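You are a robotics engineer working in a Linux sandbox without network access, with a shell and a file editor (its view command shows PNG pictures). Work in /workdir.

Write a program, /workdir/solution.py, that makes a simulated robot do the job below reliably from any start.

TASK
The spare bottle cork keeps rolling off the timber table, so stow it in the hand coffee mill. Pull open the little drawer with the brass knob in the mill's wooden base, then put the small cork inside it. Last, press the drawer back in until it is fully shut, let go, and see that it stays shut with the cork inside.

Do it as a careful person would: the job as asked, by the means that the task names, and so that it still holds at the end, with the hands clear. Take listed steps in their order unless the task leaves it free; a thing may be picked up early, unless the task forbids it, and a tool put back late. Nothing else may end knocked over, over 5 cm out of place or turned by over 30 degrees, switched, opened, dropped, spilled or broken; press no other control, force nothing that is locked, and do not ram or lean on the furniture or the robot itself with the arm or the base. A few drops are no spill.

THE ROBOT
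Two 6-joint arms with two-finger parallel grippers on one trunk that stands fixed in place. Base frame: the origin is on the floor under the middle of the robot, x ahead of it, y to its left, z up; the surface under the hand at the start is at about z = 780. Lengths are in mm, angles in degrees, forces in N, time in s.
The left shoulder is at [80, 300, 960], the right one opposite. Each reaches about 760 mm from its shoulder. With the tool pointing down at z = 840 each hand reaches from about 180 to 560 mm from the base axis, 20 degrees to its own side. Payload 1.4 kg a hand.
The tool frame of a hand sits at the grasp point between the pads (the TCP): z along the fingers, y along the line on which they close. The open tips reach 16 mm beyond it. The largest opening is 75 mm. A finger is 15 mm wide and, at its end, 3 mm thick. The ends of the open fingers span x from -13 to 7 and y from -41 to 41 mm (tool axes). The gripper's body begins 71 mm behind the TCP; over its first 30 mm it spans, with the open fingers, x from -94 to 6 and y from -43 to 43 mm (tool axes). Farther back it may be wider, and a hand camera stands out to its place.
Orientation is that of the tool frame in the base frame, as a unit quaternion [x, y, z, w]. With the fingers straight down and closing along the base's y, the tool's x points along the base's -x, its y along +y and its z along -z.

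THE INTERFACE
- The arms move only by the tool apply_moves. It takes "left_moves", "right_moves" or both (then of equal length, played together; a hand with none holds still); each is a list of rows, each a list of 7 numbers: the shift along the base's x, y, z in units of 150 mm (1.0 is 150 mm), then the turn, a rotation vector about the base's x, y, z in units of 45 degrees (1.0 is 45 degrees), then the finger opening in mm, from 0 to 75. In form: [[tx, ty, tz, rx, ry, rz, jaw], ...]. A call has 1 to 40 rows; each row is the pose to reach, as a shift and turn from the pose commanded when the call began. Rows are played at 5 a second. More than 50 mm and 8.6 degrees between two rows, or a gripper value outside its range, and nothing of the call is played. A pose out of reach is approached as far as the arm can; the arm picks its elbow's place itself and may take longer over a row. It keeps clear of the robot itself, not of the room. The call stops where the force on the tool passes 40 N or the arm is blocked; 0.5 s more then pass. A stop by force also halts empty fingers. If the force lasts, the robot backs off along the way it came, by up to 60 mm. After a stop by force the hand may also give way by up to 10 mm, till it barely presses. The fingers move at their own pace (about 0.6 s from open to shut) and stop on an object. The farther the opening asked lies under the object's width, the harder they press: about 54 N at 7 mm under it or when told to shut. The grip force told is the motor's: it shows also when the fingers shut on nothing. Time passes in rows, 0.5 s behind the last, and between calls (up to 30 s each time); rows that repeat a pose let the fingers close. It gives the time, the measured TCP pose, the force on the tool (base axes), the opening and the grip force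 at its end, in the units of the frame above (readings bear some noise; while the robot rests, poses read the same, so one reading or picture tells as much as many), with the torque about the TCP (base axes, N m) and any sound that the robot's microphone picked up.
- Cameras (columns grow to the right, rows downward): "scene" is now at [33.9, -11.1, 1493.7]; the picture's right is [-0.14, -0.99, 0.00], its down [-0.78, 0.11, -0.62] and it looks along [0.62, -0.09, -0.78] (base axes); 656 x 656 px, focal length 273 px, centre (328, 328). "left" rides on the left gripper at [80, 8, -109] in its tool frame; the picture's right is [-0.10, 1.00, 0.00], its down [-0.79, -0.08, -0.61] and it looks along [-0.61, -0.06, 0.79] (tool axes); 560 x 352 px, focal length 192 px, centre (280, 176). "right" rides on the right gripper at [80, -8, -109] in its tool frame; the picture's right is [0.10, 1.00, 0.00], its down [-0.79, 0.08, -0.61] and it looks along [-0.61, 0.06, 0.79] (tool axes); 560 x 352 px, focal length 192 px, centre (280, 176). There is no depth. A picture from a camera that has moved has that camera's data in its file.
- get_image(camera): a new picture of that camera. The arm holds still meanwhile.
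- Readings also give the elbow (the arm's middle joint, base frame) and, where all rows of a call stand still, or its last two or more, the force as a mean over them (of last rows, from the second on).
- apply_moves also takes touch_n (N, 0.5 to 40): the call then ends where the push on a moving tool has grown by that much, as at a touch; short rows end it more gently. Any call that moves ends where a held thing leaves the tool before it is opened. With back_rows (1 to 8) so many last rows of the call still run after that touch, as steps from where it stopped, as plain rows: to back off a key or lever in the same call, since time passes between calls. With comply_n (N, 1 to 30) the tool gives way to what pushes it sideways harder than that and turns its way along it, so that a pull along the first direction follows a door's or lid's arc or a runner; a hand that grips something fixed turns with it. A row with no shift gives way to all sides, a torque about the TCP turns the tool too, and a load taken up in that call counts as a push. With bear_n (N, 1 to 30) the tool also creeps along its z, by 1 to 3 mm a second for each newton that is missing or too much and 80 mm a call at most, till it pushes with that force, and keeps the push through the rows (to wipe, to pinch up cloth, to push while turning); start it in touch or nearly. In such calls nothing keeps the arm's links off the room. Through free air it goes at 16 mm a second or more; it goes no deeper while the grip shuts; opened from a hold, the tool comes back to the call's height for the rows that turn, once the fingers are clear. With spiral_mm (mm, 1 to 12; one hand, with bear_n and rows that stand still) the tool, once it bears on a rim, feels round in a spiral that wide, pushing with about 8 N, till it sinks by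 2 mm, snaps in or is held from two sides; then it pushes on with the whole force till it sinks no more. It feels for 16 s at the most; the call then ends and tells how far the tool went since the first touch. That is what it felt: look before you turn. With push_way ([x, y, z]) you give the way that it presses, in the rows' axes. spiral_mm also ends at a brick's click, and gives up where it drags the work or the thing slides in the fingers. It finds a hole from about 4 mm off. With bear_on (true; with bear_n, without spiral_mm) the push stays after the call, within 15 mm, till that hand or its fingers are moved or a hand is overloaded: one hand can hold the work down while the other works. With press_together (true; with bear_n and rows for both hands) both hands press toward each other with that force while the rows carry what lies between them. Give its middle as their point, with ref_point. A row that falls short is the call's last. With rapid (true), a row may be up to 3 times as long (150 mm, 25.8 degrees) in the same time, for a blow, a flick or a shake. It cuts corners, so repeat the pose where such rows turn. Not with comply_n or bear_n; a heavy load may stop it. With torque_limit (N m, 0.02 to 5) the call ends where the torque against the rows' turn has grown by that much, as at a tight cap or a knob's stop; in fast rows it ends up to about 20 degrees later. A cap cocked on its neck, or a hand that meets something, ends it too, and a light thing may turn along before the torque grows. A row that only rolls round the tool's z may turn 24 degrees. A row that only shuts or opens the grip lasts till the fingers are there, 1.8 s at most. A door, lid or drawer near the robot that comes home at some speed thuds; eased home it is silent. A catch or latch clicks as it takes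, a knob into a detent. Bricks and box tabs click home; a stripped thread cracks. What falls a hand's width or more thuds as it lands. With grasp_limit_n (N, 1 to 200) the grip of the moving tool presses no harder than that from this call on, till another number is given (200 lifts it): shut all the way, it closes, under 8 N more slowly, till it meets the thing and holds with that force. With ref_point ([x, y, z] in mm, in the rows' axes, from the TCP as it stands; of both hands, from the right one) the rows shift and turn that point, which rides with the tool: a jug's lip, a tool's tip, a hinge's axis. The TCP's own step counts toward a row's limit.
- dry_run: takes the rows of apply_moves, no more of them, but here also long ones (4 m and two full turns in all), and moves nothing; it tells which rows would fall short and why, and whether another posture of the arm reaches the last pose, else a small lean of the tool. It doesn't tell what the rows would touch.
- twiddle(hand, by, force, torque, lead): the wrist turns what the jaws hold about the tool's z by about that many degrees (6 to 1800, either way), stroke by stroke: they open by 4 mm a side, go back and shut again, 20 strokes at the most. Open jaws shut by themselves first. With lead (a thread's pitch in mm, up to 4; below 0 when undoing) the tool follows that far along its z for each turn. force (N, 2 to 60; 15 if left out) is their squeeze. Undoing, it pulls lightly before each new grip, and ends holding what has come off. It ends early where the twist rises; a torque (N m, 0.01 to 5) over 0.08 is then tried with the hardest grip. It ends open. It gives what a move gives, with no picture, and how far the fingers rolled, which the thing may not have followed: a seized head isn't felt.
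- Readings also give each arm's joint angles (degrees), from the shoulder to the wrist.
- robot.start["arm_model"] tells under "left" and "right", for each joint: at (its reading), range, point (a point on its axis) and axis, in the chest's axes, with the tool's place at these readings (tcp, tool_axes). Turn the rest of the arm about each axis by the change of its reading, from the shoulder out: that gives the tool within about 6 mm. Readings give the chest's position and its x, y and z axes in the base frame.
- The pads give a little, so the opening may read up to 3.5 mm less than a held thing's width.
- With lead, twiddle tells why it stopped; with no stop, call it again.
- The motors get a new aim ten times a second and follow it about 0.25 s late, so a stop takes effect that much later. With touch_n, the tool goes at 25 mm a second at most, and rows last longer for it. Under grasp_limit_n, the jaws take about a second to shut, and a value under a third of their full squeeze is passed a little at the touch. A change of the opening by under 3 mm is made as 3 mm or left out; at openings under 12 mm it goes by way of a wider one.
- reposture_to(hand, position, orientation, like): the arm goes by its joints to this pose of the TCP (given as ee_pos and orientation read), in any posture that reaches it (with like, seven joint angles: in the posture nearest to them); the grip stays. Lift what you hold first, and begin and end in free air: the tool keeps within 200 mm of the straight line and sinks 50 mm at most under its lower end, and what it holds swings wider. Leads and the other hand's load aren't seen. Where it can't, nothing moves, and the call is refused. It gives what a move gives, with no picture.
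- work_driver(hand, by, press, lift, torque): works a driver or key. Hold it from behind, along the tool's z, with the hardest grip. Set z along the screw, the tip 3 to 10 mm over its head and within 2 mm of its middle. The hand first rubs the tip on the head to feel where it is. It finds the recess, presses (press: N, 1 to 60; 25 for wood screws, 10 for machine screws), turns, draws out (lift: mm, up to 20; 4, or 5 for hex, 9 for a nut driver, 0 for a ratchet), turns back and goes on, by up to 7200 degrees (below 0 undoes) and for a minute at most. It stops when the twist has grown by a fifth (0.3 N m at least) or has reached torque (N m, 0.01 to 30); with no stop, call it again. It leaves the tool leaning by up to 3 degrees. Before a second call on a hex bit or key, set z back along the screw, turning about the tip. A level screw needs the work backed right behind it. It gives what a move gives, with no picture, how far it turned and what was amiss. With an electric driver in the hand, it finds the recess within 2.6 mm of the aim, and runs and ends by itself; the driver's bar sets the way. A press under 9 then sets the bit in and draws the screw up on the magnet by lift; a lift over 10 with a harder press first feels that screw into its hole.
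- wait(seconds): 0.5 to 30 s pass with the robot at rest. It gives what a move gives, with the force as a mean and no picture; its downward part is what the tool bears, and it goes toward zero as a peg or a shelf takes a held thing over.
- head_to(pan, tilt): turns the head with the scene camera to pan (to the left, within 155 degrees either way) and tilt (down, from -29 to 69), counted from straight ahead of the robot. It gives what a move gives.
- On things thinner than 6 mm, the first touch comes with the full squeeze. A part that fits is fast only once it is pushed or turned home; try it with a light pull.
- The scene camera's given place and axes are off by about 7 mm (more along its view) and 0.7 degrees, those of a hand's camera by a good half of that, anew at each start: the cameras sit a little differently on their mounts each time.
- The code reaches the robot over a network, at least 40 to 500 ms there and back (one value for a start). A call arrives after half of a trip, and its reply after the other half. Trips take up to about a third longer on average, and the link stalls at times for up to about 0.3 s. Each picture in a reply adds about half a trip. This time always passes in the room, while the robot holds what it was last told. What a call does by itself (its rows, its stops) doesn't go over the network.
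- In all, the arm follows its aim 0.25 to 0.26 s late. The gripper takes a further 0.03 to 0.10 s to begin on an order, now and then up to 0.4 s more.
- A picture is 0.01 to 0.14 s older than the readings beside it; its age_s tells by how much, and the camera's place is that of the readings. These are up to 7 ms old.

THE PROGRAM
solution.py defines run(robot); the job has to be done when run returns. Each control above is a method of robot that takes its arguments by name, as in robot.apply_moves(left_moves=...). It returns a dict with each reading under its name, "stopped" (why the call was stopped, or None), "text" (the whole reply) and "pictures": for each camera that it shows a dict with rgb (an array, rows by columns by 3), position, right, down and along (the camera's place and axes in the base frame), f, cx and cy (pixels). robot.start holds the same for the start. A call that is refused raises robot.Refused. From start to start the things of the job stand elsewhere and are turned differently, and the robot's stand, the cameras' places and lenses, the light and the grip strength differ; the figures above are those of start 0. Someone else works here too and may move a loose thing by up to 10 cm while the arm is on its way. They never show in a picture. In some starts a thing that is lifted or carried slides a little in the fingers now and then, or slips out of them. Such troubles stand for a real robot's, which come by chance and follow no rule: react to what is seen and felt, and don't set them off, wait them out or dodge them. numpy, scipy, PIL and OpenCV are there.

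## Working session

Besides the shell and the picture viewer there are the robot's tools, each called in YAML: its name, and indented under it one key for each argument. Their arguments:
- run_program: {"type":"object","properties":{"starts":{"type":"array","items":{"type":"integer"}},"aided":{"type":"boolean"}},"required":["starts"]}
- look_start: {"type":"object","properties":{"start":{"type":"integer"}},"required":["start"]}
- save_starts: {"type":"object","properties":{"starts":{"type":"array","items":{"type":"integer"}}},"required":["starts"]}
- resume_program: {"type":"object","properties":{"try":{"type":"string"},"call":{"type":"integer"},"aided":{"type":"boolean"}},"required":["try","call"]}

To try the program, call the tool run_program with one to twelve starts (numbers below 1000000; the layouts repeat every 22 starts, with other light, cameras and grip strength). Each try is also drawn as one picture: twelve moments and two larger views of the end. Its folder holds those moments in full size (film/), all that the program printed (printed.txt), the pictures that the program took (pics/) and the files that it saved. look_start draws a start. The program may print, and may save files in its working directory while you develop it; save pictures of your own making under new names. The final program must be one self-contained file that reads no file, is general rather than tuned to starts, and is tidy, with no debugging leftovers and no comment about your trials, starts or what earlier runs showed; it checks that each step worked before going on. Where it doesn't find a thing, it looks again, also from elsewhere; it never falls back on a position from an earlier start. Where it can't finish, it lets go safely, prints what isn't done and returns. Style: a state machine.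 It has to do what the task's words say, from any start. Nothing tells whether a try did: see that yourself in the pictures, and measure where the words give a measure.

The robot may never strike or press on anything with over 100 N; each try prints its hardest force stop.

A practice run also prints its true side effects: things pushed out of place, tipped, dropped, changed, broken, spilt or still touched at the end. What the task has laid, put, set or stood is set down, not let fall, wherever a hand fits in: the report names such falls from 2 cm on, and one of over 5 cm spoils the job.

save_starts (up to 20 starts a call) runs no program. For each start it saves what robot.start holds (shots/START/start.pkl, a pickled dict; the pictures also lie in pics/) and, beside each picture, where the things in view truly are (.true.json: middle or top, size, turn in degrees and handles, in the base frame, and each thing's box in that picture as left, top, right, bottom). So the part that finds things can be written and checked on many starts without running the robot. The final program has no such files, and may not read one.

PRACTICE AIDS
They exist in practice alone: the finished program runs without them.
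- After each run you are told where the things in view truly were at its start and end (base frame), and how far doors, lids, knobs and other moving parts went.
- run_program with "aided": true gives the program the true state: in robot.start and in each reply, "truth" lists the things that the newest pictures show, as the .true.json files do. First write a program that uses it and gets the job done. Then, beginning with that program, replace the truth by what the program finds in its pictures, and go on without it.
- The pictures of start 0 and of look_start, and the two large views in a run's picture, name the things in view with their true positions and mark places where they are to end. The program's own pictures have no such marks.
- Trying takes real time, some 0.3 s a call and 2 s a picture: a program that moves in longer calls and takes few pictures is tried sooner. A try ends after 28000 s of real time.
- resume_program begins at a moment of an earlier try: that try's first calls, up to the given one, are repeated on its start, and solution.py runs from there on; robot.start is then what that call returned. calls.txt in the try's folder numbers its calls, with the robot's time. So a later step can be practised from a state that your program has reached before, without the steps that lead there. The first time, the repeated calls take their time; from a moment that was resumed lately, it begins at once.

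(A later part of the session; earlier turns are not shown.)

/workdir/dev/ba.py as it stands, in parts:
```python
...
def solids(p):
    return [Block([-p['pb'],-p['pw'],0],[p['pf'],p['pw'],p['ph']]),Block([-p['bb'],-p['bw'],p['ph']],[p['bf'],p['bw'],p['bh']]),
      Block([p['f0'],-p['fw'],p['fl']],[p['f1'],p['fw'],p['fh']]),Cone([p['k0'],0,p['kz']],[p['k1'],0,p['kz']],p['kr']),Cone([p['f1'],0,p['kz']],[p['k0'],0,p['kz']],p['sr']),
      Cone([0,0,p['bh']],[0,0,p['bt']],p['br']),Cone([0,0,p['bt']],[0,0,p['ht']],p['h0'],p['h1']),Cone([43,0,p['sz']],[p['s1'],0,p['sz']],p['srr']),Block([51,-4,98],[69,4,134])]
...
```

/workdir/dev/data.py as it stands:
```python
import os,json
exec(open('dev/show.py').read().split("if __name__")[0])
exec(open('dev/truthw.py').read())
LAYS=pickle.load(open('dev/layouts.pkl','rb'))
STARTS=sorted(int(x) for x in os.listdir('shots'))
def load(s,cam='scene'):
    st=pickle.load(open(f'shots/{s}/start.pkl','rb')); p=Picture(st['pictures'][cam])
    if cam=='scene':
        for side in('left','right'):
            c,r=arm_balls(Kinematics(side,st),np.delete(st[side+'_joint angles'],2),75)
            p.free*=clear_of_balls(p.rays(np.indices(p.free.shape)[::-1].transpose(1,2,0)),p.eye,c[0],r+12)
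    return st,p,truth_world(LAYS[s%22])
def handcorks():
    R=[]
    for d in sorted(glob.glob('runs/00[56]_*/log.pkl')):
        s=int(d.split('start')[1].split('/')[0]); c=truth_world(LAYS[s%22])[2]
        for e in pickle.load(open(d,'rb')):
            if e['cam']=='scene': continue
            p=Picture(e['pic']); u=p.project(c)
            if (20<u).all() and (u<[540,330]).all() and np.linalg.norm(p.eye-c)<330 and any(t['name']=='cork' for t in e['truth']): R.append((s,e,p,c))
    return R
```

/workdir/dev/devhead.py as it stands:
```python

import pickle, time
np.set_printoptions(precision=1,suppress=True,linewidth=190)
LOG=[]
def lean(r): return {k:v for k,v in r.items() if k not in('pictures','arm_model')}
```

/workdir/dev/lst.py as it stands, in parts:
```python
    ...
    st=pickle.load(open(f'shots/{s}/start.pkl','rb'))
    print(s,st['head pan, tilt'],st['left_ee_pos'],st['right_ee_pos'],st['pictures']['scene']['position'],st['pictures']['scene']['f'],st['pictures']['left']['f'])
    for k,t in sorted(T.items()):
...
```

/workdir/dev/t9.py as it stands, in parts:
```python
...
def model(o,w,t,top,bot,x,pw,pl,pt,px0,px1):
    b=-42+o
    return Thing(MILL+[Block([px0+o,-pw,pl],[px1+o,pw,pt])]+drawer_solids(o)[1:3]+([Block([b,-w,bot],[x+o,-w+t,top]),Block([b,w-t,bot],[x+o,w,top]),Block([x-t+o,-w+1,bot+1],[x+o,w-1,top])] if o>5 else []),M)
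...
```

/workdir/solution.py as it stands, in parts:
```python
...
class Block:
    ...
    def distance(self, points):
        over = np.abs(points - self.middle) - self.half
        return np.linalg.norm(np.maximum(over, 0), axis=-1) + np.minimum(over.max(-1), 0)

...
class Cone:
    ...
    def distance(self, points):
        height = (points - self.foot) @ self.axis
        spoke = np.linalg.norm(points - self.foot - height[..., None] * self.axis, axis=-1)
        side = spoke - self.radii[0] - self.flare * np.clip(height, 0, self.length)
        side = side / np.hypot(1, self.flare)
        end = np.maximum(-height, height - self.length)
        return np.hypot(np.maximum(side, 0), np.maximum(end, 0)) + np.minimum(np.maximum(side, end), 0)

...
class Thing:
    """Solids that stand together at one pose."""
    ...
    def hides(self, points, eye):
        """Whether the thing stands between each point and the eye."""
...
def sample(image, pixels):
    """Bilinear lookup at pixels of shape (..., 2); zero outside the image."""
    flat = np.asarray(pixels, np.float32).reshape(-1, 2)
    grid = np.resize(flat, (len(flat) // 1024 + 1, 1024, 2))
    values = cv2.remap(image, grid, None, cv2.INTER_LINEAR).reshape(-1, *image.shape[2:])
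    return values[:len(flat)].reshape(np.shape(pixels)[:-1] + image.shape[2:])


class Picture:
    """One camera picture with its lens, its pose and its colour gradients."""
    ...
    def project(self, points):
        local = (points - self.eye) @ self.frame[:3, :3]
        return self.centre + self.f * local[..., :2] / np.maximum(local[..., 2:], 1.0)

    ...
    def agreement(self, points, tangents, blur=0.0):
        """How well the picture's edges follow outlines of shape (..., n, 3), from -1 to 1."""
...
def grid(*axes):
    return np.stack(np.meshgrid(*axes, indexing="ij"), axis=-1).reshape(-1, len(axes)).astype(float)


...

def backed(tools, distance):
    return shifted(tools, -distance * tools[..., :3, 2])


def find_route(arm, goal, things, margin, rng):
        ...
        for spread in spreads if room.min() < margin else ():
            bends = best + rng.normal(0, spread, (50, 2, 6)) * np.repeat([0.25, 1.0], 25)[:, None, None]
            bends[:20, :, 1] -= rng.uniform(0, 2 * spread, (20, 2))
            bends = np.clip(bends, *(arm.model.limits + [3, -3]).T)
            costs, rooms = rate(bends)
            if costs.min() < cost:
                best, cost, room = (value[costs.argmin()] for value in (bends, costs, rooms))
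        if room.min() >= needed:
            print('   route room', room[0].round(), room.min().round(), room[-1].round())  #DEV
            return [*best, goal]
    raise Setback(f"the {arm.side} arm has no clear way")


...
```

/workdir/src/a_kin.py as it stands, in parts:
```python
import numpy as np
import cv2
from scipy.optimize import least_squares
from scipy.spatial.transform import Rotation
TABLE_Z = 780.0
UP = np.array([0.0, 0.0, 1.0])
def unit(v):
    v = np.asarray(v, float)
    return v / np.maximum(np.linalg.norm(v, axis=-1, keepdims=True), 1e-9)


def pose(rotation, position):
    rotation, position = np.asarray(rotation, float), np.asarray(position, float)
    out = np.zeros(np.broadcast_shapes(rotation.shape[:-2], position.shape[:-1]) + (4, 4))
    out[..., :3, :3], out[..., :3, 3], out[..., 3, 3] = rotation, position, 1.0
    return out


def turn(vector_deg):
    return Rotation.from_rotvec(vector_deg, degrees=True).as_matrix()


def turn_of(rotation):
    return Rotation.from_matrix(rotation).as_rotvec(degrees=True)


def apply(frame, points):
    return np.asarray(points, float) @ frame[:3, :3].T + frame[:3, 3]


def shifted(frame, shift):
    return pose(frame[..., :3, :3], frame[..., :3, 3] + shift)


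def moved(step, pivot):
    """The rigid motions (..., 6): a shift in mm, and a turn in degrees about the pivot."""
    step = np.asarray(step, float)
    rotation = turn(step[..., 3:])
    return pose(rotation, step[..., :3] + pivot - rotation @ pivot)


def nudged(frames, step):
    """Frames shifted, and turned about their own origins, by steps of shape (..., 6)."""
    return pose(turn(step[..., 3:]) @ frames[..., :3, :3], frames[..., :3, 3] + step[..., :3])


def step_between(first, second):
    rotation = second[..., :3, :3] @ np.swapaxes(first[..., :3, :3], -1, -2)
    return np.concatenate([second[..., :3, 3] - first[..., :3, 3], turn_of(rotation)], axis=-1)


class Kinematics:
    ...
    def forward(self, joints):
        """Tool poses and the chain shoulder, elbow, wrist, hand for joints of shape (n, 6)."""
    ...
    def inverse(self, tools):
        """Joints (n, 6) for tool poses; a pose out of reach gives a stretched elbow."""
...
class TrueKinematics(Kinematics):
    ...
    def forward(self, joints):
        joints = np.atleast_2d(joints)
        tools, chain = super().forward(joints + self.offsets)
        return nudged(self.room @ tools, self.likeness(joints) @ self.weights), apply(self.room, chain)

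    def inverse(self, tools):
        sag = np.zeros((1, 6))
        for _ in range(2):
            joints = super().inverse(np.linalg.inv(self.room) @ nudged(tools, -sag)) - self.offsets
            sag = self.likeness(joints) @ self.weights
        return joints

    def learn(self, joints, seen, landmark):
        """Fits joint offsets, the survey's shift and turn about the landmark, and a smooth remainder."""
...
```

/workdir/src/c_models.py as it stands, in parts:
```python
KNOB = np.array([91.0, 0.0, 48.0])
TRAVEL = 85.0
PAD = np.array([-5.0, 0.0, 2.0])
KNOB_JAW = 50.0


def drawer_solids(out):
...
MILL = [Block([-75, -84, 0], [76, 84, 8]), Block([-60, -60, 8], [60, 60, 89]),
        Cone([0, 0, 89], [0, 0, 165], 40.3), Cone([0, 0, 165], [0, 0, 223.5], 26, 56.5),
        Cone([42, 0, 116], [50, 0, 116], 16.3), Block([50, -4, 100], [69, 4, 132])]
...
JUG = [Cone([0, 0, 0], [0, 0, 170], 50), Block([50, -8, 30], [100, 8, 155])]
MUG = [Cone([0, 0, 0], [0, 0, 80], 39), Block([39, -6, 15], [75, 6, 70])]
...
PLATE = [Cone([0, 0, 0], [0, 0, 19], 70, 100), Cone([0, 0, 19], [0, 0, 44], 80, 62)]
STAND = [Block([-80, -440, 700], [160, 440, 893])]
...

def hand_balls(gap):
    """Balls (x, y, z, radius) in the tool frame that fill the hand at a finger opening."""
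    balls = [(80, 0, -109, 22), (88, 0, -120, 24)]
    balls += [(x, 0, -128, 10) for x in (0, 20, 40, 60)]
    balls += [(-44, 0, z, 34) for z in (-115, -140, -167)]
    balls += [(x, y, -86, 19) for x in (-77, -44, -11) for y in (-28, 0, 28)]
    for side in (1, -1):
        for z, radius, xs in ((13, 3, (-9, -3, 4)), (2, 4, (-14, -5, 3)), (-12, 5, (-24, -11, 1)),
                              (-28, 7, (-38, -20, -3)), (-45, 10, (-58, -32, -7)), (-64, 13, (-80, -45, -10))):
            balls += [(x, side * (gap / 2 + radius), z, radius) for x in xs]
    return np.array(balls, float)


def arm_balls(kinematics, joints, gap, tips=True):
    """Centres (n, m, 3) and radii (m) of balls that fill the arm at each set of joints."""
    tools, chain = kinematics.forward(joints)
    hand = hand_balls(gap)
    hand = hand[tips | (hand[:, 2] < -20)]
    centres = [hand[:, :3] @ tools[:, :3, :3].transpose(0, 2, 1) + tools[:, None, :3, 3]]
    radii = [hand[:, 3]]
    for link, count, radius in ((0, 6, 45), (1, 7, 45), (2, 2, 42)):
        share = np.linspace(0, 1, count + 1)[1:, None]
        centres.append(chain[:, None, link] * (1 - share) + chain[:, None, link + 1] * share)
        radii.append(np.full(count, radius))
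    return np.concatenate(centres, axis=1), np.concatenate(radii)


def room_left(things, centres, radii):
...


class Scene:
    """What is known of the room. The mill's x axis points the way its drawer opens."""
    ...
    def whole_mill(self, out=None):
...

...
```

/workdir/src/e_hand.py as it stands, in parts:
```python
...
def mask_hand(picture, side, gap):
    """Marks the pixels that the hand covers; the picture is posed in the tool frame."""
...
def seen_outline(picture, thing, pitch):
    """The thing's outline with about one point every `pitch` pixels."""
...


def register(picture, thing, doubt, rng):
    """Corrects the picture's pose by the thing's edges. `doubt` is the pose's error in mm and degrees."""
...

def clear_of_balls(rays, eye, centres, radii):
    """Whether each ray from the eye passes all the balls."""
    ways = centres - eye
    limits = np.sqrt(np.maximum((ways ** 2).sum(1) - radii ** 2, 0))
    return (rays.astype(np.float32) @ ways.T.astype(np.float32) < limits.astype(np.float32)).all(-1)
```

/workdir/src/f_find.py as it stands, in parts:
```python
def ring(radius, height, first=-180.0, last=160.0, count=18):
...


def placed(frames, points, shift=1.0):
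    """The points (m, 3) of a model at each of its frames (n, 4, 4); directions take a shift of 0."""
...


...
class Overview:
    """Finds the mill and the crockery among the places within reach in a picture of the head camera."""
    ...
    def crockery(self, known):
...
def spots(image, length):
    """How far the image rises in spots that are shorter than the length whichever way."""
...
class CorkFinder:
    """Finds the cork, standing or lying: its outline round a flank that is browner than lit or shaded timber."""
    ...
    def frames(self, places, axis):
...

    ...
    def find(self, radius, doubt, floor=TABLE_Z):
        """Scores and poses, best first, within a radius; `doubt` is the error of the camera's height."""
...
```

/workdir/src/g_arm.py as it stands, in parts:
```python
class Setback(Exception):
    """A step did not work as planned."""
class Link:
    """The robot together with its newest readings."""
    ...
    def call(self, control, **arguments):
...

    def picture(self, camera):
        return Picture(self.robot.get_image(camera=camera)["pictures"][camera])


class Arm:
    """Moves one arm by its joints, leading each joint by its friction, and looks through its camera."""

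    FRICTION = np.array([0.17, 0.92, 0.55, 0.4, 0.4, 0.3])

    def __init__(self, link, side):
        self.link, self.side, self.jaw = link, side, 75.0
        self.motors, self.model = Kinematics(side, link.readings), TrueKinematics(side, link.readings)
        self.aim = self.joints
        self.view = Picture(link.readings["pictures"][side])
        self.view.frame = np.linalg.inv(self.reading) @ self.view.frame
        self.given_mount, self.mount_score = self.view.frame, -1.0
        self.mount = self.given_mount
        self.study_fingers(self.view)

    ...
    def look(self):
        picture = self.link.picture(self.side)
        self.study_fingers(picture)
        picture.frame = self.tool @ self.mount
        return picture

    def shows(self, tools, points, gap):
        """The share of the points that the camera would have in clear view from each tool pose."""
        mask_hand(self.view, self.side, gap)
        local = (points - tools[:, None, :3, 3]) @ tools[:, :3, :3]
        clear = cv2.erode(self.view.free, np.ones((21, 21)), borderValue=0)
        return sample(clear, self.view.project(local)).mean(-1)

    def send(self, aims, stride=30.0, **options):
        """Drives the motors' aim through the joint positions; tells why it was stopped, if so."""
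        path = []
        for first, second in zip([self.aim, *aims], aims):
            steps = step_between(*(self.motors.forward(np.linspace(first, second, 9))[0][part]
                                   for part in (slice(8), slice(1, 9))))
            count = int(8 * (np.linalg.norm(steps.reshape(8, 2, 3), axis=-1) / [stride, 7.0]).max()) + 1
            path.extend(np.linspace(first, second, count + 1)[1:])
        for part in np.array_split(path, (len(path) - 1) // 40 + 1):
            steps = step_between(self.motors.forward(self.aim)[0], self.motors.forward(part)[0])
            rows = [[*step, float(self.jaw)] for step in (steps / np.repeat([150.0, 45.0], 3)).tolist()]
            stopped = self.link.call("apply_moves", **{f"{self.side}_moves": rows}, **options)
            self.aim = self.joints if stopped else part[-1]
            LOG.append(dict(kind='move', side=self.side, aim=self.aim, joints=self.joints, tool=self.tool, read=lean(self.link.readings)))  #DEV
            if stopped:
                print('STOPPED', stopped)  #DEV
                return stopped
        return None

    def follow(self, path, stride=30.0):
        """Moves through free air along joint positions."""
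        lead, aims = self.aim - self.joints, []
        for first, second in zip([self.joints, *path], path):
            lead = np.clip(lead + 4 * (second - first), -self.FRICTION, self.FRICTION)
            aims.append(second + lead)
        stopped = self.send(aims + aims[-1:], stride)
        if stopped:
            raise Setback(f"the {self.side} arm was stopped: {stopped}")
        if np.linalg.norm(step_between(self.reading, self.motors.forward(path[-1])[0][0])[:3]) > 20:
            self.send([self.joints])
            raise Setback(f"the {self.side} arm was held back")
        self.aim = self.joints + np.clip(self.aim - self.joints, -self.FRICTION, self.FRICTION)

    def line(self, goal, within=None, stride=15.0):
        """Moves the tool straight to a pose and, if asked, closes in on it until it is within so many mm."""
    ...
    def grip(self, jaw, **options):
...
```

```bash
cd /workdir; cat > src/h_plan.py <<'EOF'


def backed(tools, distance):
    return shifted(tools, -distance * tools[..., :3, 2])


def turns(axis, angles):
    return turn(np.outer(angles, axis))


class Planner:
    """Chooses poses and routes for one arm by how much room they leave it."""

    DOWN = np.diag([-1.0, 1.0, -1.0])

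    def __init__(self, arm, scene):
        self.arm, self.model, self.scene, self.rng = arm, arm.model, scene, np.random.default_rng(1)

    def optimise(self, rate, *ranges):
        """The merit and tool pose of the best choice within the ranges."""
        low, high = np.array(ranges, float).T
        choices = self.rng.uniform(low, high, (3000, len(low)))
        for spread in (0.08, 0.05, 0.03, 0.015):
            best = choices[np.argsort(-rate(*choices.T)[0])[:10]]
            others = np.repeat(best, 25, axis=0) + self.rng.normal(0, spread, (250, len(low))) * (high - low)
            choices = np.vstack([best, np.clip(others, low, high)])
        merits, tools = rate(*choices.T)
        print('   plan', self.arm.side, rate.__qualname__.split('.')[1], merits.max().round(1), choices[merits.argmax()], self.model.inverse(tools[merits.argmax()])[0])  #DEV
        return merits.max(), tools[merits.argmax()]

    def ease(self, stations, hand, enough):
        """The least clearance of each candidate over stations of (tool poses, things), lessened near joint limits."""
        joints = [self.model.inverse(tools) for tools, _ in stations]
        spare = np.min([self.model.spare(q) for q in joints], axis=0)
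        room = np.where(spare > 0, np.inf, -200.0)
        for q, (_, things) in zip(joints, stations):
            left = room > -20
            if left.any():
                room[left] = np.minimum(room[left], room_left(things, *arm_balls(self.model, q[left], hand)))
        return np.minimum(room, enough) + 0.1 * (room - enough) + 0.4 * np.minimum(spare - 12, 0)

    def knob_grasp(self):
        """A pinch across the knob that serves all along the drawer's travel, as the pose with the drawer shut."""
        scene = self.scene

        def rate(around, lean, skew, side):
            axes = turns([1, 0, 0], around) @ turns([0, 1, 0], lean) @ self.DOWN @ turns(UP, skew + 180 * (side > 0))
            tools = scene.mill @ pose(axes, KNOB - axes @ KNOB_PAD)
            stations = [(backed(shifted(tools, out * scene.axis), back), scene.things(out, cork=False))
                        for out in (0, TRAVEL) for back in (0, 40)]
            return self.ease(stations, hand_balls(KNOB_JAW, tips=False), 20) - 0.2 * np.abs(skew), tools

        return self.optimise(rate, (-80, 80), (0, 45), (-15, 15), (-1, 1))

    def pinch_poses(self, places, heading, pitch, clearance):
        """Level pinches of what stands at the places, with the finger tips a clearance above them."""
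        axes = turns(UP, heading) @ turns([0, 1, 0], pitch - 90) @ self.DOWN
        height = clearance - ((FINGER_TIPS - CORK_PAD) @ axes[:, 2].T).min(0)
        return pose(axes, places + np.outer(height, UP) - axes @ CORK_PAD)

    def pinch_ease(self, tools, things):
        stations = [(backed(tools, back), things) for back in (0, 45)] + [(shifted(tools, 35 * UP), things)]
        tips = placed(tools, hand_balls(CORK_JAW)[:, :3])
        beside = np.min([thing.distance(tips[:, hand_balls(CORK_JAW)[:, 2] > -20]) for thing in things], axis=(0, 2))
        return self.ease(stations, hand_balls(CORK_JAW, tips=False), 25) + np.minimum(beside - 25, 0)

    def cork_grasp(self, cork):
        lying = abs(cork[2, 2]) < 0.5
        foot, things = cork[:3, 3] - (10 if lying else 15) * UP, self.scene.things(cork=False)

        def rate(heading, pitch):
            tools = self.pinch_poses(foot, heading, pitch, 3 if lying else 6)
            askew = np.degrees(np.arcsin(np.minimum(np.abs(tools[:, :3, 1] @ cork[:3, 2]), 1)))
            return self.pinch_ease(tools, things) - 0.15 * np.abs(pitch - 60) - 0.4 * np.minimum(askew, 100 - askew), tools

        return self.optimise(rate, (-180, 180), (42, 110))

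    def set_down(self, taker, spots):
        """Where among the spots to stand the cork so that the other planner's arm can take it with the drawer open."""
        choices = grid(np.arange(len(spots)), np.arange(-180, 180, 20), [52, 62, 75])
        pinches = taker.pinch_poses(spots[choices[:, 0].astype(int)], choices[:, 1], choices[:, 2], 6)
        handy = taker.pinch_ease(pinches, self.scene.things(TRAVEL, cork=False)).reshape(len(spots), -1).max(1)
        taken, things = self.arm.taken, self.scene.things(cork=False)
        origin = apply(taken, CORK_PAD)

        def rate(x, y, twist):
            index = np.linalg.norm(spots[:, :2] - np.stack([x, y], axis=1)[:, None], axis=-1).argmin(1)
            shift = (spots[index] - origin) * [1, 1, 0]
            tools = moved(np.hstack([shift, np.outer(twist, UP)]), origin) @ taken
            return np.minimum(self.pinch_ease(tools, things), handy[index]) - 0.02 * np.linalg.norm(shift, axis=1), tools

        return self.optimise(rate, *zip(spots.min(0)[:2], spots.max(0)[:2]), (-120, 120))

    def stowing(self):
        """A pose that has the held cork just over the floor of the open drawer."""
        scene, held = self.scene, self.arm.held
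        ends = np.vstack([FINGER_TIPS + [0, y, 0] for y in (-0.5 * STOW_JAW, 0.5 * STOW_JAW)])
        rims = apply(held, np.vstack([ring(10.8, -15), ring(8.5, 15)]))
        hand, things = hand_balls(self.arm.gap + STOW_JAW - 20, held=held), scene.things(cork=False)

        def rate(around, lean, roll, x, y):
            axes = turns([1, 0, 0], around) @ turns([0, 1, 0], lean) @ self.DOWN @ turns(UP, roll)
            tips, cork = (-((points - held[:3, 3]) @ axes[:, 2].T).min(0) for points in (ends, rims))
            height = np.maximum(tips + 3, cork + 1)
            tools = scene.mill @ pose(axes, np.stack([x, y, FLOOR + height], axis=1) - axes @ held[:3, 3])
            stations = [(backed(tools, back), things) for back in (0, 25, 50, STOW_BACK)]
            return self.ease(stations, hand, 20) - 0.5 * (height - cork), tools

        return self.optimise(rate, (-50, 50), (-10, 30), (-180, 180), (85, max(scene.out + 38, 86)), (-22, 22))

    def vantage(self, near, marks, margin):
        """A pose close to `near` that keeps a margin off everything and has the marks in view."""
        things, hand = self.scene.things(), self.arm.balls()
        shows = self.arm.sight(marks)

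        def rate(*step):
            step = np.stack(step, axis=1)
            tools = nudged(near, step)
            way = unit((tools @ self.arm.mount)[:, :3, 3] - marks[0])
            sight_line = marks[0] + way[:, None] * np.arange(24, 130, 8)[:, None]
            hidden = np.maximum(8 - np.min([thing.distance(sight_line) for thing in things], axis=(0, 2)), 0)
            detour = np.linalg.norm(step / np.repeat([40.0, 10.0], 3), axis=1)
            return self.ease([(tools, things)], hand, margin) - margin + 15 * (shows(tools) - 1) - hidden - 2 * detour, tools

        merit, tool = self.optimise(rate, *[(-110, 110)] * 3, *[(-25, 25)] * 3)
        if merit < -40:
            raise Setback(f"the {self.arm.side} hand has no place to look from")
        return tool

    def route(self, goal, margin):
        """A joint path with two bends that keeps the arm a margin off everything where it can."""
        start, things, hand = self.arm.joints, self.scene.things(), self.arm.balls()

        def rate(bends):
            knots = np.concatenate([np.tile(start, (len(bends), 1, 1)), bends, np.tile(goal, (len(bends), 1, 1))], axis=1)
            share = np.linspace(0, 1, 11)[1:, None]
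            path = (knots[:, :-1, None] * (1 - share) + knots[:, 1:, None] * share).reshape(len(bends), -1, 6)
            path = np.concatenate([knots[:, :1], path], axis=1)
            centres, radii = arm_balls(self.model, path.reshape(-1, 6), hand)
            room = room_left(things, centres, radii).reshape(len(bends), -1)
            travel = np.linalg.norm(np.diff(centres.reshape(*path.shape[:2], -1, 3), axis=1), axis=-1).max(-1)
            lack = np.maximum(margin - np.minimum(room[:, 1:], room[:, :-1]) + travel / 4, 0)
            return (travel * (1 + (5 * lack / margin) ** 3)).sum(1), room

        best = np.linspace(start, goal, 4)[1:3]
        cost, room = (value[0] for value in rate(best[None]))
        needed = min(0.6 * margin, room[0] - 3, room[-1] - 3)
        for spreads in ((20, 12, 8, 5, 3), (30, 20, 12, 8, 5, 3, 2), (40, 20, 10, 5, 2, 1)):
            for spread in spreads if room.min() < margin else ():
                bends = best + self.rng.normal(0, spread, (50, 2, 6)) * np.repeat([0.25, 1.0], 25)[:, None, None]
                bends[:15, :, 1] -= self.rng.uniform(0, 2 * spread, (15, 2))
                bends = np.clip(bends, *(self.model.limits + [3, -3]).T)
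                costs, rooms = rate(bends)
                if costs.min() < cost:
                    best, cost, room = (value[costs.argmin()] for value in (bends, costs, rooms))
            if room.min() >= needed:
                print('   route room', room[0].round(), room.min().round(), room[-1].round())  #DEV
                return [*best, goal]
        raise Setback(f"the {self.arm.side} arm has no clear way")

    def travel(self, tool, margin=30.0):
        self.arm.follow(self.route(self.model.inverse(tool)[0], margin))
EOF
cat > src/i_job.py <<'EOF'


class State(Enum):
    RAISE_ARMS = auto()
    SURVEY = auto()
    CHOOSE = auto()
    SEEK_CORK = auto()
    OPEN_DRAWER = auto()
    PICK_CORK = auto()
    SET_CORK_DOWN = auto()
    STOW_CORK = auto()
    LOOK_IN_DRAWER = auto()
    SHUT_DRAWER = auto()
    CHECK_SHUT = auto()
    RECOVER = auto()
    GIVE_UP = auto()
    RETIRE = auto()
    END = auto()


class Job:
    """The state machine: each state is the method of its name, which returns the next state."""

    PARK = [10.0, 75.0, 70.0, 90.0, 0.0]
    VISITS = 8

    def __init__(self, robot):
        self.link, self.scene, self.rng = Link(robot), Scene(), np.random.default_rng(0)
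        self.arms = [Arm(self.link, side) for side in ("left", "right")]
        self.plan = {arm: Planner(arm, self.scene) for arm in self.arms}
        self.pans = cycle(robot.start["head pan, tilt"][0] + np.array([0, -45, 45, -95, 95]))
        self.worker = self.knob_grasp = self.bare_table = None
        self.hunches, self.tried = [], []
        self.released_in_drawer = self.stowed = self.shut = False
        self.visits = Counter()

    def run(self):
        state = State.RAISE_ARMS
        while state is not State.END:
            self.visits[state] += 1
            if state is not State.CHOOSE and self.visits[state] > self.VISITS:
                state = State.GIVE_UP
            print('==', state.name, self.link.readings['time_s'], round(time.process_time()))  #DEV
            try:
                state = getattr(self, state.name.lower())()
            except (Setback, self.link.robot.Refused) as trouble:
                print(f"{state.name.lower()}: {trouble}")
                state = {State.GIVE_UP: State.RETIRE, State.RETIRE: State.END}.get(state, State.RECOVER)
        if not self.stowed:
            print("Not done: the cork is not in the drawer.")
        if not self.shut and (self.stowed or self.scene.out > SHUT):
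            print("Not done: the drawer is not seen to be shut.")

    # Looking with the head

    def park(self, arm, turret=45.0):
        goal = np.array([-turret, *self.PARK])
        if np.abs(goal - arm.joints).max() > 4:
            arm.follow(self.plan[arm].route(goal, 40.0))

    def overview(self, pan):
        """A head picture, pieced together from several where a parked arm hides part of the table."""
        self.link.call("head_to", pan=float(np.clip(pan, -150, 150)), tilt=55.0)
        places = grid(np.arange(-800, 930, 8), np.arange(-1160, 1160, 8), [TABLE_Z])
        reach = np.min([np.linalg.norm((places - arm.model.base)[:, :2], axis=1) for arm in self.arms], axis=0)
        places = places[(reach < 860) & (Thing(STAND).distance(places) > 20)]
        eye = turn(pan * UP) @ [30, 0, 1490]
        wanted = places[np.linalg.norm(places - turn(pan * UP) @ [580, 0, TABLE_Z], axis=1) < 360][::7]
        data = seen = None
        for _ in range(3):
            hidden = np.zeros(len(wanted), bool)
            for arm in self.arms:
                covers = {turret: ~arm.clear_of(unit(wanted - eye), eye, [-turret, *self.PARK])
                          for turret in (45, 20, 0, -30, 70, 100)}
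                turret = min(covers, key=lambda turret: covers[turret].sum() + 0.5 * abs(turret - 45))
                hidden |= covers[turret]
                self.park(arm, turret)
            fresh = self.link.picture("scene")
            picture = Picture(fresh)
            rays = picture.rays(np.indices(picture.free.shape)[::-1].transpose(1, 2, 0))
            clear = np.all([arm.clear_of(rays, picture.eye, arm.joints) for arm in self.arms], axis=0)
            if data is None:
                data, seen = dict(fresh), clear
            data["rgb"], seen = np.where((clear & ~seen)[..., None], fresh["rgb"], data["rgb"]), seen | clear
            wanted = wanted[hidden]
            if len(wanted) < 30:
                break
        picture = Picture(data)
        picture.free = seen.astype(np.float32)
        return Overview(picture, places)

    def study_table(self, overview):
        """Notes the crockery and the likeliest places of the cork."""
        scene, picture = self.scene, overview.picture
        last_seen, scene.clutter, scene.cork = scene.cork, [], None
        scene.clutter = overview.crockery(scene.things())
        found = CorkFinder(picture, scene.things(), apply(scene.mill, [200, 0, 0])).find(520, 0)
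        print('cork candidates', [(round(float(s), 2), f[:2, 3].round().tolist(), round(f[2, 2])) for s, f in found[:4]])  #DEV
        self.hunches = [frame for score, frame in found if score > 0.22 and self.worth_a_look(frame[:3, 3])][:3]
        if last_seen is not None:
            self.hunches.insert(1, last_seen)
        scene.cork = self.hunches.pop(0) if self.hunches else None
        feet = np.vstack([apply(thing.frame, ring(40, 0)) for thing in scene.things(cork=False)[1:]])
        hull, places = cv2.convexHull(feet[:, :2].astype(np.float32)), overview.frames[::7, :3, 3]
        places = places[[cv2.pointPolygonTest(hull, (x, y), False) > 0 for x, y, _ in places.tolist()]]
        self.bare_table = places[np.min([thing.distance(places) for thing in scene.things(cork=False)], axis=0) > 15]
        print('clutter', [(len(t.solids), t.solids[0].length, t.frame[:2, 3].round().tolist(), round(turn_of(t.frame[:3, :3])[2])) for t in scene.clutter])  #DEV
        note('scene', picture, scene, 0, scene.cork)  #DEV

    def worth_a_look(self, place):
        reach = min(np.linalg.norm((place - arm.model.base)[:2]) for arm in self.arms)
        return reach < 680 and all(np.linalg.norm((place - other)[:2]) > 50 for other in self.tried)

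    # Looking with a hand

    def mill_view(self, arm, near):
        """Takes the hand near a pose, finds its true place by the mill and measures how far the drawer is out."""
        scene, known = self.scene, len(arm.model.postures) > 0
        corners = grid([-60, 60], [-60, 60], [8, 89])
        marks = apply(scene.mill, [[0, 0, 240], *corners, *grid([70 + scene.out, 96 + scene.out], [-50, 50], [48])])
        for margin in (30, 45, 60) if known else (50, 60, 75):
            self.plan[arm].travel(self.plan[arm].vantage(backed(near, margin), marks, margin), margin)
            picture = arm.look()
            score = register(picture, Thing(MILL, scene.mill), (6, 1.6) if known and margin < 40 else (10, 3.2), self.rng)
            note('mill', picture, scene, score)  #DEV
            if score > 0.36:
                out, score = measure_drawer(picture, scene.mill)
                print('drawer out', out, score)  #DEV
                if score > 0.22:
                    scene.out = out
                    return self.locate(arm, picture, (2, 0.6))
        raise Setback(f"the {arm.side} hand's camera does not make out the mill")

    def locate(self, arm, picture, doubt=(4, 1.0)):
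        score = register(picture, self.scene.whole_mill(), doubt, self.rng)
        seen = picture.frame @ np.linalg.inv(arm.mount)
        print('fix', round(score, 2), step_between(arm.tool, seen))  #DEV
        note('fix', picture, self.scene, score)  #DEV
        if score < 0.33:
            raise Setback(f"the mill is not where the {arm.side} hand expects it")
        arm.model.learn(arm.joints, seen, self.scene.mill[:3, 3])

    def spot_cork(self, arm, near, radius):
        picture = arm.look()
        in_front = [thing for thing in self.scene.things(cork=False) if not thing.hides(near[None] + 300 * unit(near - picture.eye), near)[0]]
        found = CorkFinder(picture, in_front, near).find(radius, 6)
        print('cork seen', [(round(float(s), 2), (f[:3, 3] - near).round(1).tolist(), round(f[2, 2])) for s, f in found[:1]], near)  #DEV
        note('cork', picture, self.scene, *(found[0] if found else [0]), near=near, radius=radius)  #DEV
        return found[0][1] if found and found[0][0] > 0.22 else None

    def picker(self):
        """The arm that is to take the cork, and its grasp."""
        offers = []
        for arm in sorted(self.arms, key=lambda arm: arm is not self.worker):
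            merit, grasp = self.plan[arm].cork_grasp(self.scene.cork)
            offers.append((merit, arm, grasp))
            if merit > 10:
                break
        return max(offers, key=lambda offer: offer[0] + 4 * (offer[1] is self.worker))

    def make_room_for(self, arm, jaw):
        for other in self.arms:
            if other is not arm:
                self.park(other)
        arm.jaw = jaw

    def drawer_clearance(self, places):
        """How far places lie from all that the drawer and the hand on its knob sweep."""
        outs, hand = np.linspace(0, TRAVEL, 6), hand_balls(KNOB_JAW)
        tools = shifted(self.knob_grasp, np.outer(outs, self.scene.axis))
        balls = np.linalg.norm(places[:, None, None] - placed(tools, hand[:, :3]), axis=-1) - hand[:, 3]
        drawers = [Thing(drawer_solids(out), self.scene.mill).distance(places) for out in outs]
        return np.minimum(balls.min((1, 2)), np.min(drawers, axis=0))

    def work_drawer(self, goal, firmness):
        """Takes the knob, slides the drawer to the goal, lets go and measures where it is."""
        arm, scene = self.worker, self.scene
        grasp = shifted(self.knob_grasp, scene.out * scene.axis)
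        self.plan[arm].travel(backed(grasp, 40), 22)
        arm.line(backed(grasp, 32), 2.5)
        self.locate(arm, arm.look())
        arm.way_out = backed(grasp, 40)
        arm.line(grasp, 1.5, 8)
        if not 19 < arm.grip(0, grasp_limit_n=200) < 28:
            raise Setback("the fingers missed the knob")
        way = scene.axis * np.sign(goal - scene.out)
        gone = arm.slide(way, abs(goal - scene.out), firmness)
        scene.out = np.clip(scene.out + gone * way @ scene.axis, 0, TRAVEL)
        arm.withdraw(KNOB_JAW)
        self.mill_view(arm, arm.tool)

    # States

    def raise_arms(self):
        for arm in self.arms:
            arm.rise(1050)
            arm.follow([np.array([arm.joints[0], *self.PARK])])
        return State.SURVEY

    def survey(self):
        pan = next(self.pans)
        overview = self.overview(pan)
        mill = overview.mill()
        if mill is None:
            return State.SURVEY
        x, y, _ = apply(mill, [200, 0, 0])
        front = np.degrees(np.arctan2(y, x))
        if abs(front - pan) > 15:
            overview = self.overview(front)
            mill = overview.mill()
            if mill is None:
                return State.SURVEY
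        self.scene.mill, self.pans = mill, cycle(front + np.array([0, -25, 25]))
        print('mill', mill[:3, 3], turn_of(mill[:3, :3]))  #DEV
        self.study_table(overview)
        grasps = {arm: self.plan[arm].knob_grasp() for arm in self.arms}
        self.worker = max(grasps, key=lambda arm: grasps[arm][0] - 0.1 * np.linalg.norm(apply(mill, KNOB) - arm.model.base))
        merit, self.knob_grasp = grasps[self.worker]
        if merit < -3:
            print("No hand has room to work the drawer.")
            return State.GIVE_UP
        return State.CHOOSE

    def choose(self):
        scene = self.scene
        if scene.mill is None:
            return State.RAISE_ARMS
        if self.stowed:
            return State.SHUT_DRAWER
        if any(arm.held is not None for arm in self.arms):
            return State.STOW_CORK if self.worker.held is not None and scene.out > OPEN else State.SET_CORK_DOWN
        if self.released_in_drawer:
            return State.LOOK_IN_DRAWER
        if scene.cork is None:
            return State.SEEK_CORK
        if scene.out < OPEN and self.drawer_clearance(scene.cork[None, :3, 3] + 8 * UP)[0] > 28:
            return State.OPEN_DRAWER
        return State.PICK_CORK

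    def seek_cork(self):
        if self.hunches:
            self.scene.cork = self.hunches.pop(0)
            return State.PICK_CORK
        overview = self.overview(next(self.pans))
        self.study_table(overview)
        if self.scene.cork is None:
            places = self.bare_table + 15 * UP
            hidden = np.any([thing.hides(places, overview.picture.eye) for thing in self.scene.things()], axis=0)
            self.hunches = [pose(np.eye(3), place) for place in places[hidden] if self.worth_a_look(place)][:1]
        return State.CHOOSE

    def open_drawer(self):
        self.make_room_for(self.worker, KNOB_JAW)
        self.mill_view(self.worker, self.knob_grasp)
        self.knob_grasp = self.plan[self.worker].knob_grasp()[1]
        self.work_drawer(TRAVEL - 2, 15)
        return State.CHOOSE

    def pick_cork(self):
        scene = self.scene
        merit, arm, grasp = self.picker()
        plan = self.plan[arm]
        self.make_room_for(arm, CORK_JAW)
        if not len(arm.model.postures):
            self.mill_view(arm, arm.facing(apply(scene.mill, KNOB), 110))
        plan.travel(plan.vantage(backed(grasp, 75), scene.cork[:3, 3] + np.vstack([0 * UP, ring(30, 0)]), 35))
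        cork = self.spot_cork(arm, scene.cork[:3, 3], 130)
        if cork is None:
            self.tried.append(scene.cork[:3, 3])
            scene.cork = None
            return State.CHOOSE
        scene.cork, self.hunches, self.tried = cork, [], []
        merit, taker, grasp = self.picker()
        if taker is not arm:
            return State.CHOOSE
        if merit < -8:
            raise Setback("no hand has room to take the cork")
        plan.travel(backed(grasp, 45), 22)
        arm.way_out = backed(grasp, 60)
        for back in (30, 0):
            arm.line(backed(grasp, back), 2.0, 10)
            cork = self.spot_cork(arm, scene.cork[:3, 3], 25)
            if cork is None or abs(cork[:3, 2] @ scene.cork[:3, 2]) < 0.8:
                raise Setback("the cork is no longer where it was")
            grasp, scene.cork = shifted(grasp, cork[:3, 3] - scene.cork[:3, 3]), cork
        arm.line(grasp, 1.5, 8)
        if not 13 < arm.grip(0, grasp_limit_n=25) < 35:
            raise Setback("the fingers missed the cork")
        arm.hold(scene.cork)
        scene.cork = None
        arm.line(shifted(arm.tool, 35 * UP))
        return State.CHOOSE

    def set_cork_down(self):
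        arm = next(arm for arm in self.arms if arm.held is not None)
        places = self.bare_table
        places = places[np.min([thing.distance(places) for thing in self.scene.things()], axis=0) > 50]
        places = np.vstack([places[self.drawer_clearance(places + 23 * UP) > 45], apply(self.scene.mill, [[250, 0, 0]])])
        merit, tool = self.plan[arm].set_down(self.plan[self.worker], places)
        if merit < 0:
            raise Setback("there is no free place for the cork")
        self.put_down(arm, tool)
        return State.CHOOSE

    def put_down(self, arm, tool):
        self.plan[arm].travel(shifted(tool, 30 * UP), 22)
        arm.way_out = backed(tool, 60)
        arm.line(shifted(tool, 6 * UP), 1.5, 8)
        arm.line(shifted(tool, -3 * UP), stride=3)
        self.scene.cork = tool @ arm.held
        arm.withdraw(CORK_JAW)

    def stow_cork(self):
        arm, plan = self.worker, self.plan[self.worker]
        merit, tool = plan.stowing()
        if merit < -5:
            raise Setback("the hand has no room in the drawer")
        plan.travel(backed(tool, STOW_BACK), 25)
        self.locate(arm, arm.look())
        arm.way_out = backed(tool, STOW_BACK)
        arm.line(backed(tool, 60), 2.5, 10)
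        arm.line(tool, 2.0, 8)
        arm.check_hold()
        self.released_in_drawer, self.scene.cork = True, tool @ arm.held
        arm.withdraw(arm.gap + STOW_JAW - 20)
        return State.LOOK_IN_DRAWER

    def look_in_drawer(self):
        arm, plan, scene = self.worker, self.plan[self.worker], self.scene
        arm.jaw, place, scene.cork = KNOB_JAW, scene.cork[:3, 3], None
        plan.travel(plan.vantage(arm.tool, place + np.vstack([0 * UP, ring(35, 0)]), 22), 22)
        picture = arm.look()
        self.locate(arm, picture)
        found = CorkFinder(picture, [], place).find(50, 3, TABLE_Z + FLOOR)
        print('cork in drawer', [(round(float(s), 2), apply(np.linalg.inv(scene.mill), f[:3, 3]).round().tolist(), round(f[2, 2])) for s, f in found[:2]])  #DEV
        note('drawer', picture, scene, *found[0], near=place)  #DEV
        self.stowed = True
        return State.CHOOSE

    def shut_drawer(self):
        self.make_room_for(self.worker, KNOB_JAW)
        self.work_drawer(-8, 10 + 20 * self.visits[State.SHUT_DRAWER])
        return State.CHECK_SHUT if self.scene.out < SHUT else State.SHUT_DRAWER

    def check_shut(self):
        self.link.call("wait", seconds=2.0)
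        self.mill_view(self.worker, self.knob_grasp)
        self.shut = self.scene.out < SHUT
        return State.RETIRE if self.shut else State.SHUT_DRAWER

    def recover(self):
        for arm in self.arms:
            if arm.held is not None and arm.grip(0) < 10:
                self.scene.cork = pose(np.eye(3), [*apply(arm.tool, CORK_PAD)[:2], TABLE_Z + 15])
                arm.withdraw(STOW_JAW)
                self.hunches, self.tried = [], []
                self.study_table(self.overview(next(self.pans)))
            elif arm.held is not None:
                arm.back_out()
            elif arm.way_out is not None:
                arm.withdraw(max(arm.gap + 12, STOW_JAW) if arm.jaw == 0 else arm.jaw)
        return State.CHOOSE

    def give_up(self):
        for arm in self.arms:
            if arm.held is not None:
                arm.back_out()
                self.put_down(arm, arm.taken)
            elif arm.way_out is not None:
                arm.withdraw(KNOB_JAW)
        return State.RETIRE

    def retire(self):
        for arm in self.arms:
            self.park(arm)
        return State.END


def run(robot):
    Job(robot).run()
EOF
python - <<'EOF'
p='/workdir/src/g_arm.py'; s=open(p).read()
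s=s.replace('''        return Picture(self.robot.get_image(camera=camera)["pictures"][camera])''','''        return self.robot.get_image(camera=camera)["pictures"][camera]''')
s=s.replace("picture = self.link.picture(self.side)","picture = Picture(self.link.picture(self.side))")
s=s.replace('''0.4, 0.4, 0.3])
''','''0.4, 0.4, 0.3])
    SOFTNESS = np.array([1.0, 1.0, 1.0, 2.5, 2.5, 5.0])
    FLEX = 0.17
''')
s=s.replace('''        self.aim = self.joints
        self.view''','''        self.aim = self.joints
        self.held = self.taken = self.way_out = None
        self.view''')
i=s.index('    def shows('); j=s.index('    def send(')
s=s[:i]+'''    def sight(self, marks):
        """A function that tells the share of the marks in the camera's clear view from each of some tool poses."""
        mask_hand(self.view, self.side, self.jaw or self.gap)
        clear = cv2.erode(self.view.free, np.ones((21, 21)), borderValue=0)
        return lambda tools: sample(clear, self.view.project(placed(np.linalg.inv(tools), marks))).mean(-1)

    def balls(self):
        return hand_balls(max(self.gap, self.jaw), held=self.held)

    def clear_of(self, rays, eye, joints):
        """Whether each ray from the eye passes the arm."""
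        (centres,), radii = arm_balls(self.model, joints, self.balls())
        ways = (centres - eye).astype(np.float32)
        grazing = np.sqrt(np.maximum((ways ** 2).sum(1) - (radii + 18) ** 2, 0)).astype(np.float32)
        return (rays.astype(np.float32) @ ways.T < grazing).all(-1)

    def facing(self, place, distance):
        """A tool pose that has the camera look level at a place from the arm's side."""
        x, y, _ = place - self.model.base
        axes = turn(np.degrees(np.arctan2(y, x)) * UP) @ turn([0, 140, 0])
        return pose(axes, place - distance * axes[:, 2])

'''+s[j:]
s+='''
    def rise(self, height):
        """Lifts the finger tips straight up, tilting the hand only as far as the wrist needs it."""
        tool, path = self.tool, []
        across = unit(np.cross(tool[:3, 3] - self.model.base, UP))
        for lift in np.arange(15, height - tool[2, 3] + 15, 15):
            joints = self.model.inverse(nudged(tool, grid([0], [0], [lift], np.arange(50.0)) @ block_diag(np.eye(3), across)))
            path.append(joints[np.minimum(self.model.spare(joints), 3).argmax()])
        if path:
            self.follow(path)

    def lean(self, way):
        """The joints' lead that presses along a direction, for each mm that it would move a free hand."""
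        tips = self.model.forward(self.joints + np.vstack([np.zeros(6), 0.1 * np.eye(6)]))[0][:, :3, 3]
        levers = (tips[1:] - tips[0]) @ way / 0.1
        return self.SOFTNESS * levers / (self.SOFTNESS @ levers ** 2)

    def slide(self, way, distance, firmness):
        """Draws what is gripped along its runner, till the distance is covered or the runner's end is felt.

        The strain is how far the aim leads the hand; `firmness` is the strain beyond that of sliding
        with which the end is pressed. Ends with the arm slack and tells how far it came.
        """
        start, lead = self.tool, self.aim - self.joints
        read = gone = strain = sliding = 0.0
        while gone < distance - 1 and strain < (sliding + firmness if gone > distance - 14 else 140):
            step = np.clip(distance - gone - 8, 5, 12)
            joints, before = self.model.inverse(shifted(start, np.outer([read + step, read], way)))
            lead = np.clip(lead + 4 * (joints - before), -self.FRICTION, self.FRICTION)
            stopped = self.send([joints + lead + strain * self.lean(way)], 5)
            progress = (self.tool - start)[:3, 3] @ way - read
            read, strain = read + progress, strain + step - progress
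            sliding = strain if progress > 0.7 * step else sliding
            gone = read - self.FLEX * strain
            self.way_out = backed(shifted(start, gone * way), 40)
            print(f'   slide {gone:.1f} strain {strain:.1f}', step_between(shifted(start, read * way), self.tool), self.read('wrist_force'), self.gap, self.link.readings.get('sound', ''))  #DEV
            if stopped or self.gap < 8:
                break
        self.send([self.model.inverse(shifted(start, gone * way))[0]], 8)
        return gone

    def hold(self, cork):
        self.taken, self.way_out = self.tool, None
        self.held = np.linalg.inv(self.taken) @ cork
        self.held[1, 3] = 0.0

    def check_hold(self):
        if self.held is not None and self.gap < 10:
            raise Setback("the cork has left the fingers")

    def back_out(self):
        way_out, self.way_out = self.way_out, None
        if way_out is not None:
            self.line(way_out, stride=10)

    def withdraw(self, jaw):
        self.held = None
        self.grip(jaw)
        self.back_out()
'''
s=s.replace('''            raise Setback(f"the {self.side} arm was held back")
        self.aim = self.joints + np.clip(self.aim - self.joints, -self.FRICTION, self.FRICTION)
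''','''            raise Setback(f"the {self.side} arm was held back")
        self.aim = self.joints + np.clip(self.aim - self.joints, -self.FRICTION, self.FRICTION)
        self.check_hold()
''')
s=s.replace("nudged(tool, grid([0], [0], [lift], np.arange(50.0)) @ block_diag(np.eye(3), across))","pose(turns(across, np.arange(50)) @ tool[:3, :3], tool[:3, 3] + lift * UP)")
open(p,'w').write(s)

p='/workdir/src/h_plan.py'; s=open(p).read()
i=s.index('def backed'); j=s.index('class Planner'); helpers=s[i:j]; open(p,'w').write(s[:i]+s[j:])
p='/workdir/src/a_kin.py'; s=open(p).read()
s=s.replace('def moved(',helpers+'def moved(')
s=s.replace('import numpy as np\nimport cv2\n','''"""Stows the cork in the drawer of the hand coffee mill. Lengths are in mm, angles in degrees."""
from collections import Counter
from enum import Enum, auto
from itertools import cycle

import cv2
import numpy as np
''')
open(p,'w').write(s)

p='/workdir/src/c_models.py'; s=open(p).read()
s=s.replace('''TRAVEL = 85.0
PAD = np.array([-5.0, 0.0, 2.0])
KNOB_JAW = 50.0
''','''FLOOR = 18.0
TRAVEL, OPEN, SHUT = 85.0, 76.0, 1.6
KNOB_PAD, CORK_PAD = np.array([-5.0, 0.0, 2.0]), np.array([-3.0, 0.0, 5.0])
FINGER_TIPS = np.array([[-13.0, 0.0, 16.0], [7.0, 0.0, 16.0]])
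KNOB_JAW, CORK_JAW, STOW_JAW = 50.0, 55.0, 36.0
STOW_BACK = 90.0
''')
s=s.replace("def hand_balls(gap):","def hand_balls(gap, tips=True, held=None):")
s=s.replace('''            balls += [(x, side * (gap / 2 + radius), z, radius) for x in xs]
''','''            balls += [(x, side * (gap / 2 + radius), z, radius) for x in xs if tips or z < -20]
    if held is not None:
        balls += [(*apply(held, [0, 0, z]), 13) for z in (-6, 6)]
''')
s=s.replace("def arm_balls(kinematics, joints, gap, tips=True):","def arm_balls(kinematics, joints, hand):").replace('''    hand = hand_balls(gap)
    hand = hand[tips | (hand[:, 2] < -20)]
''','')
open(p,'w').write(s)

p='/workdir/src/e_hand.py'; s=open(p).read()
open('/workdir/dev/data.py','a').write(s[s.index('def clear_of_balls'):])
s=s[:s.index('def clear_of_balls')]+'''def measure_drawer(picture, mill):
    """How far out the drawer's front shows in a registered picture, and how well it shows there."""
    fits = []
    for out in np.arange(0, TRAVEL + 4, 8):
        points, tangents = seen_outline(picture, Thing(MILL + drawer_solids(out), mill), 1.5)
        front = Thing(drawer_solids(out)[:3], mill).distance(points) < 0.5
        shifts = np.arange(-4, 4, 0.25)
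        if front.any():
            scores = picture.agreement(points[front] + np.outer(shifts, mill[:3, 0])[:, None], tangents[front], 0.6)
            fits.extend(zip(out + shifts, scores))
    return max(fits, key=lambda fit: fit[1], default=(0.0, 0.0))
'''
open(p,'w').write(s)
EOF
sed -i "s/2),75)/2),hand_balls(75))/" dev/data.py
cat >> dev/devhead.py <<'EOF'
def note(kind,p,sc,score,cork=None,**kw):
    LOG.append(dict(kind=kind,rgb=p.rgb,f=p.f,frame=p.frame.copy(),mill=sc.mill,out=sc.out,score=score,free=p.free>0,cork=cork,
        clutter=[({id(JUG):'JUG',id(MUG):'MUG',id(PLATE):'PLATE'}[id(t.solids)],t.frame) for t in sc.clutter],**kw))
EOF
cat > dev/devtail.py <<'EOF'

_run=run
def run(robot):
    try: _run(robot)
    finally: pickle.dump(LOG,open('log.pkl','wb'))
EOF
cat > build.sh <<'EOF'
#!/bin/sh
cd /workdir
if [ "$1" = final ]; then cat src/[a-i]_*.py | grep -v '#DEV' > solution.py
else cat src/a_kin.py dev/devhead.py src/[b-i]_*.py $2 dev/devtail.py > solution.py; fi
python -c "import solution"
EOF
chmod +x build.sh; ./build.sh
```

```text
(no output)
```

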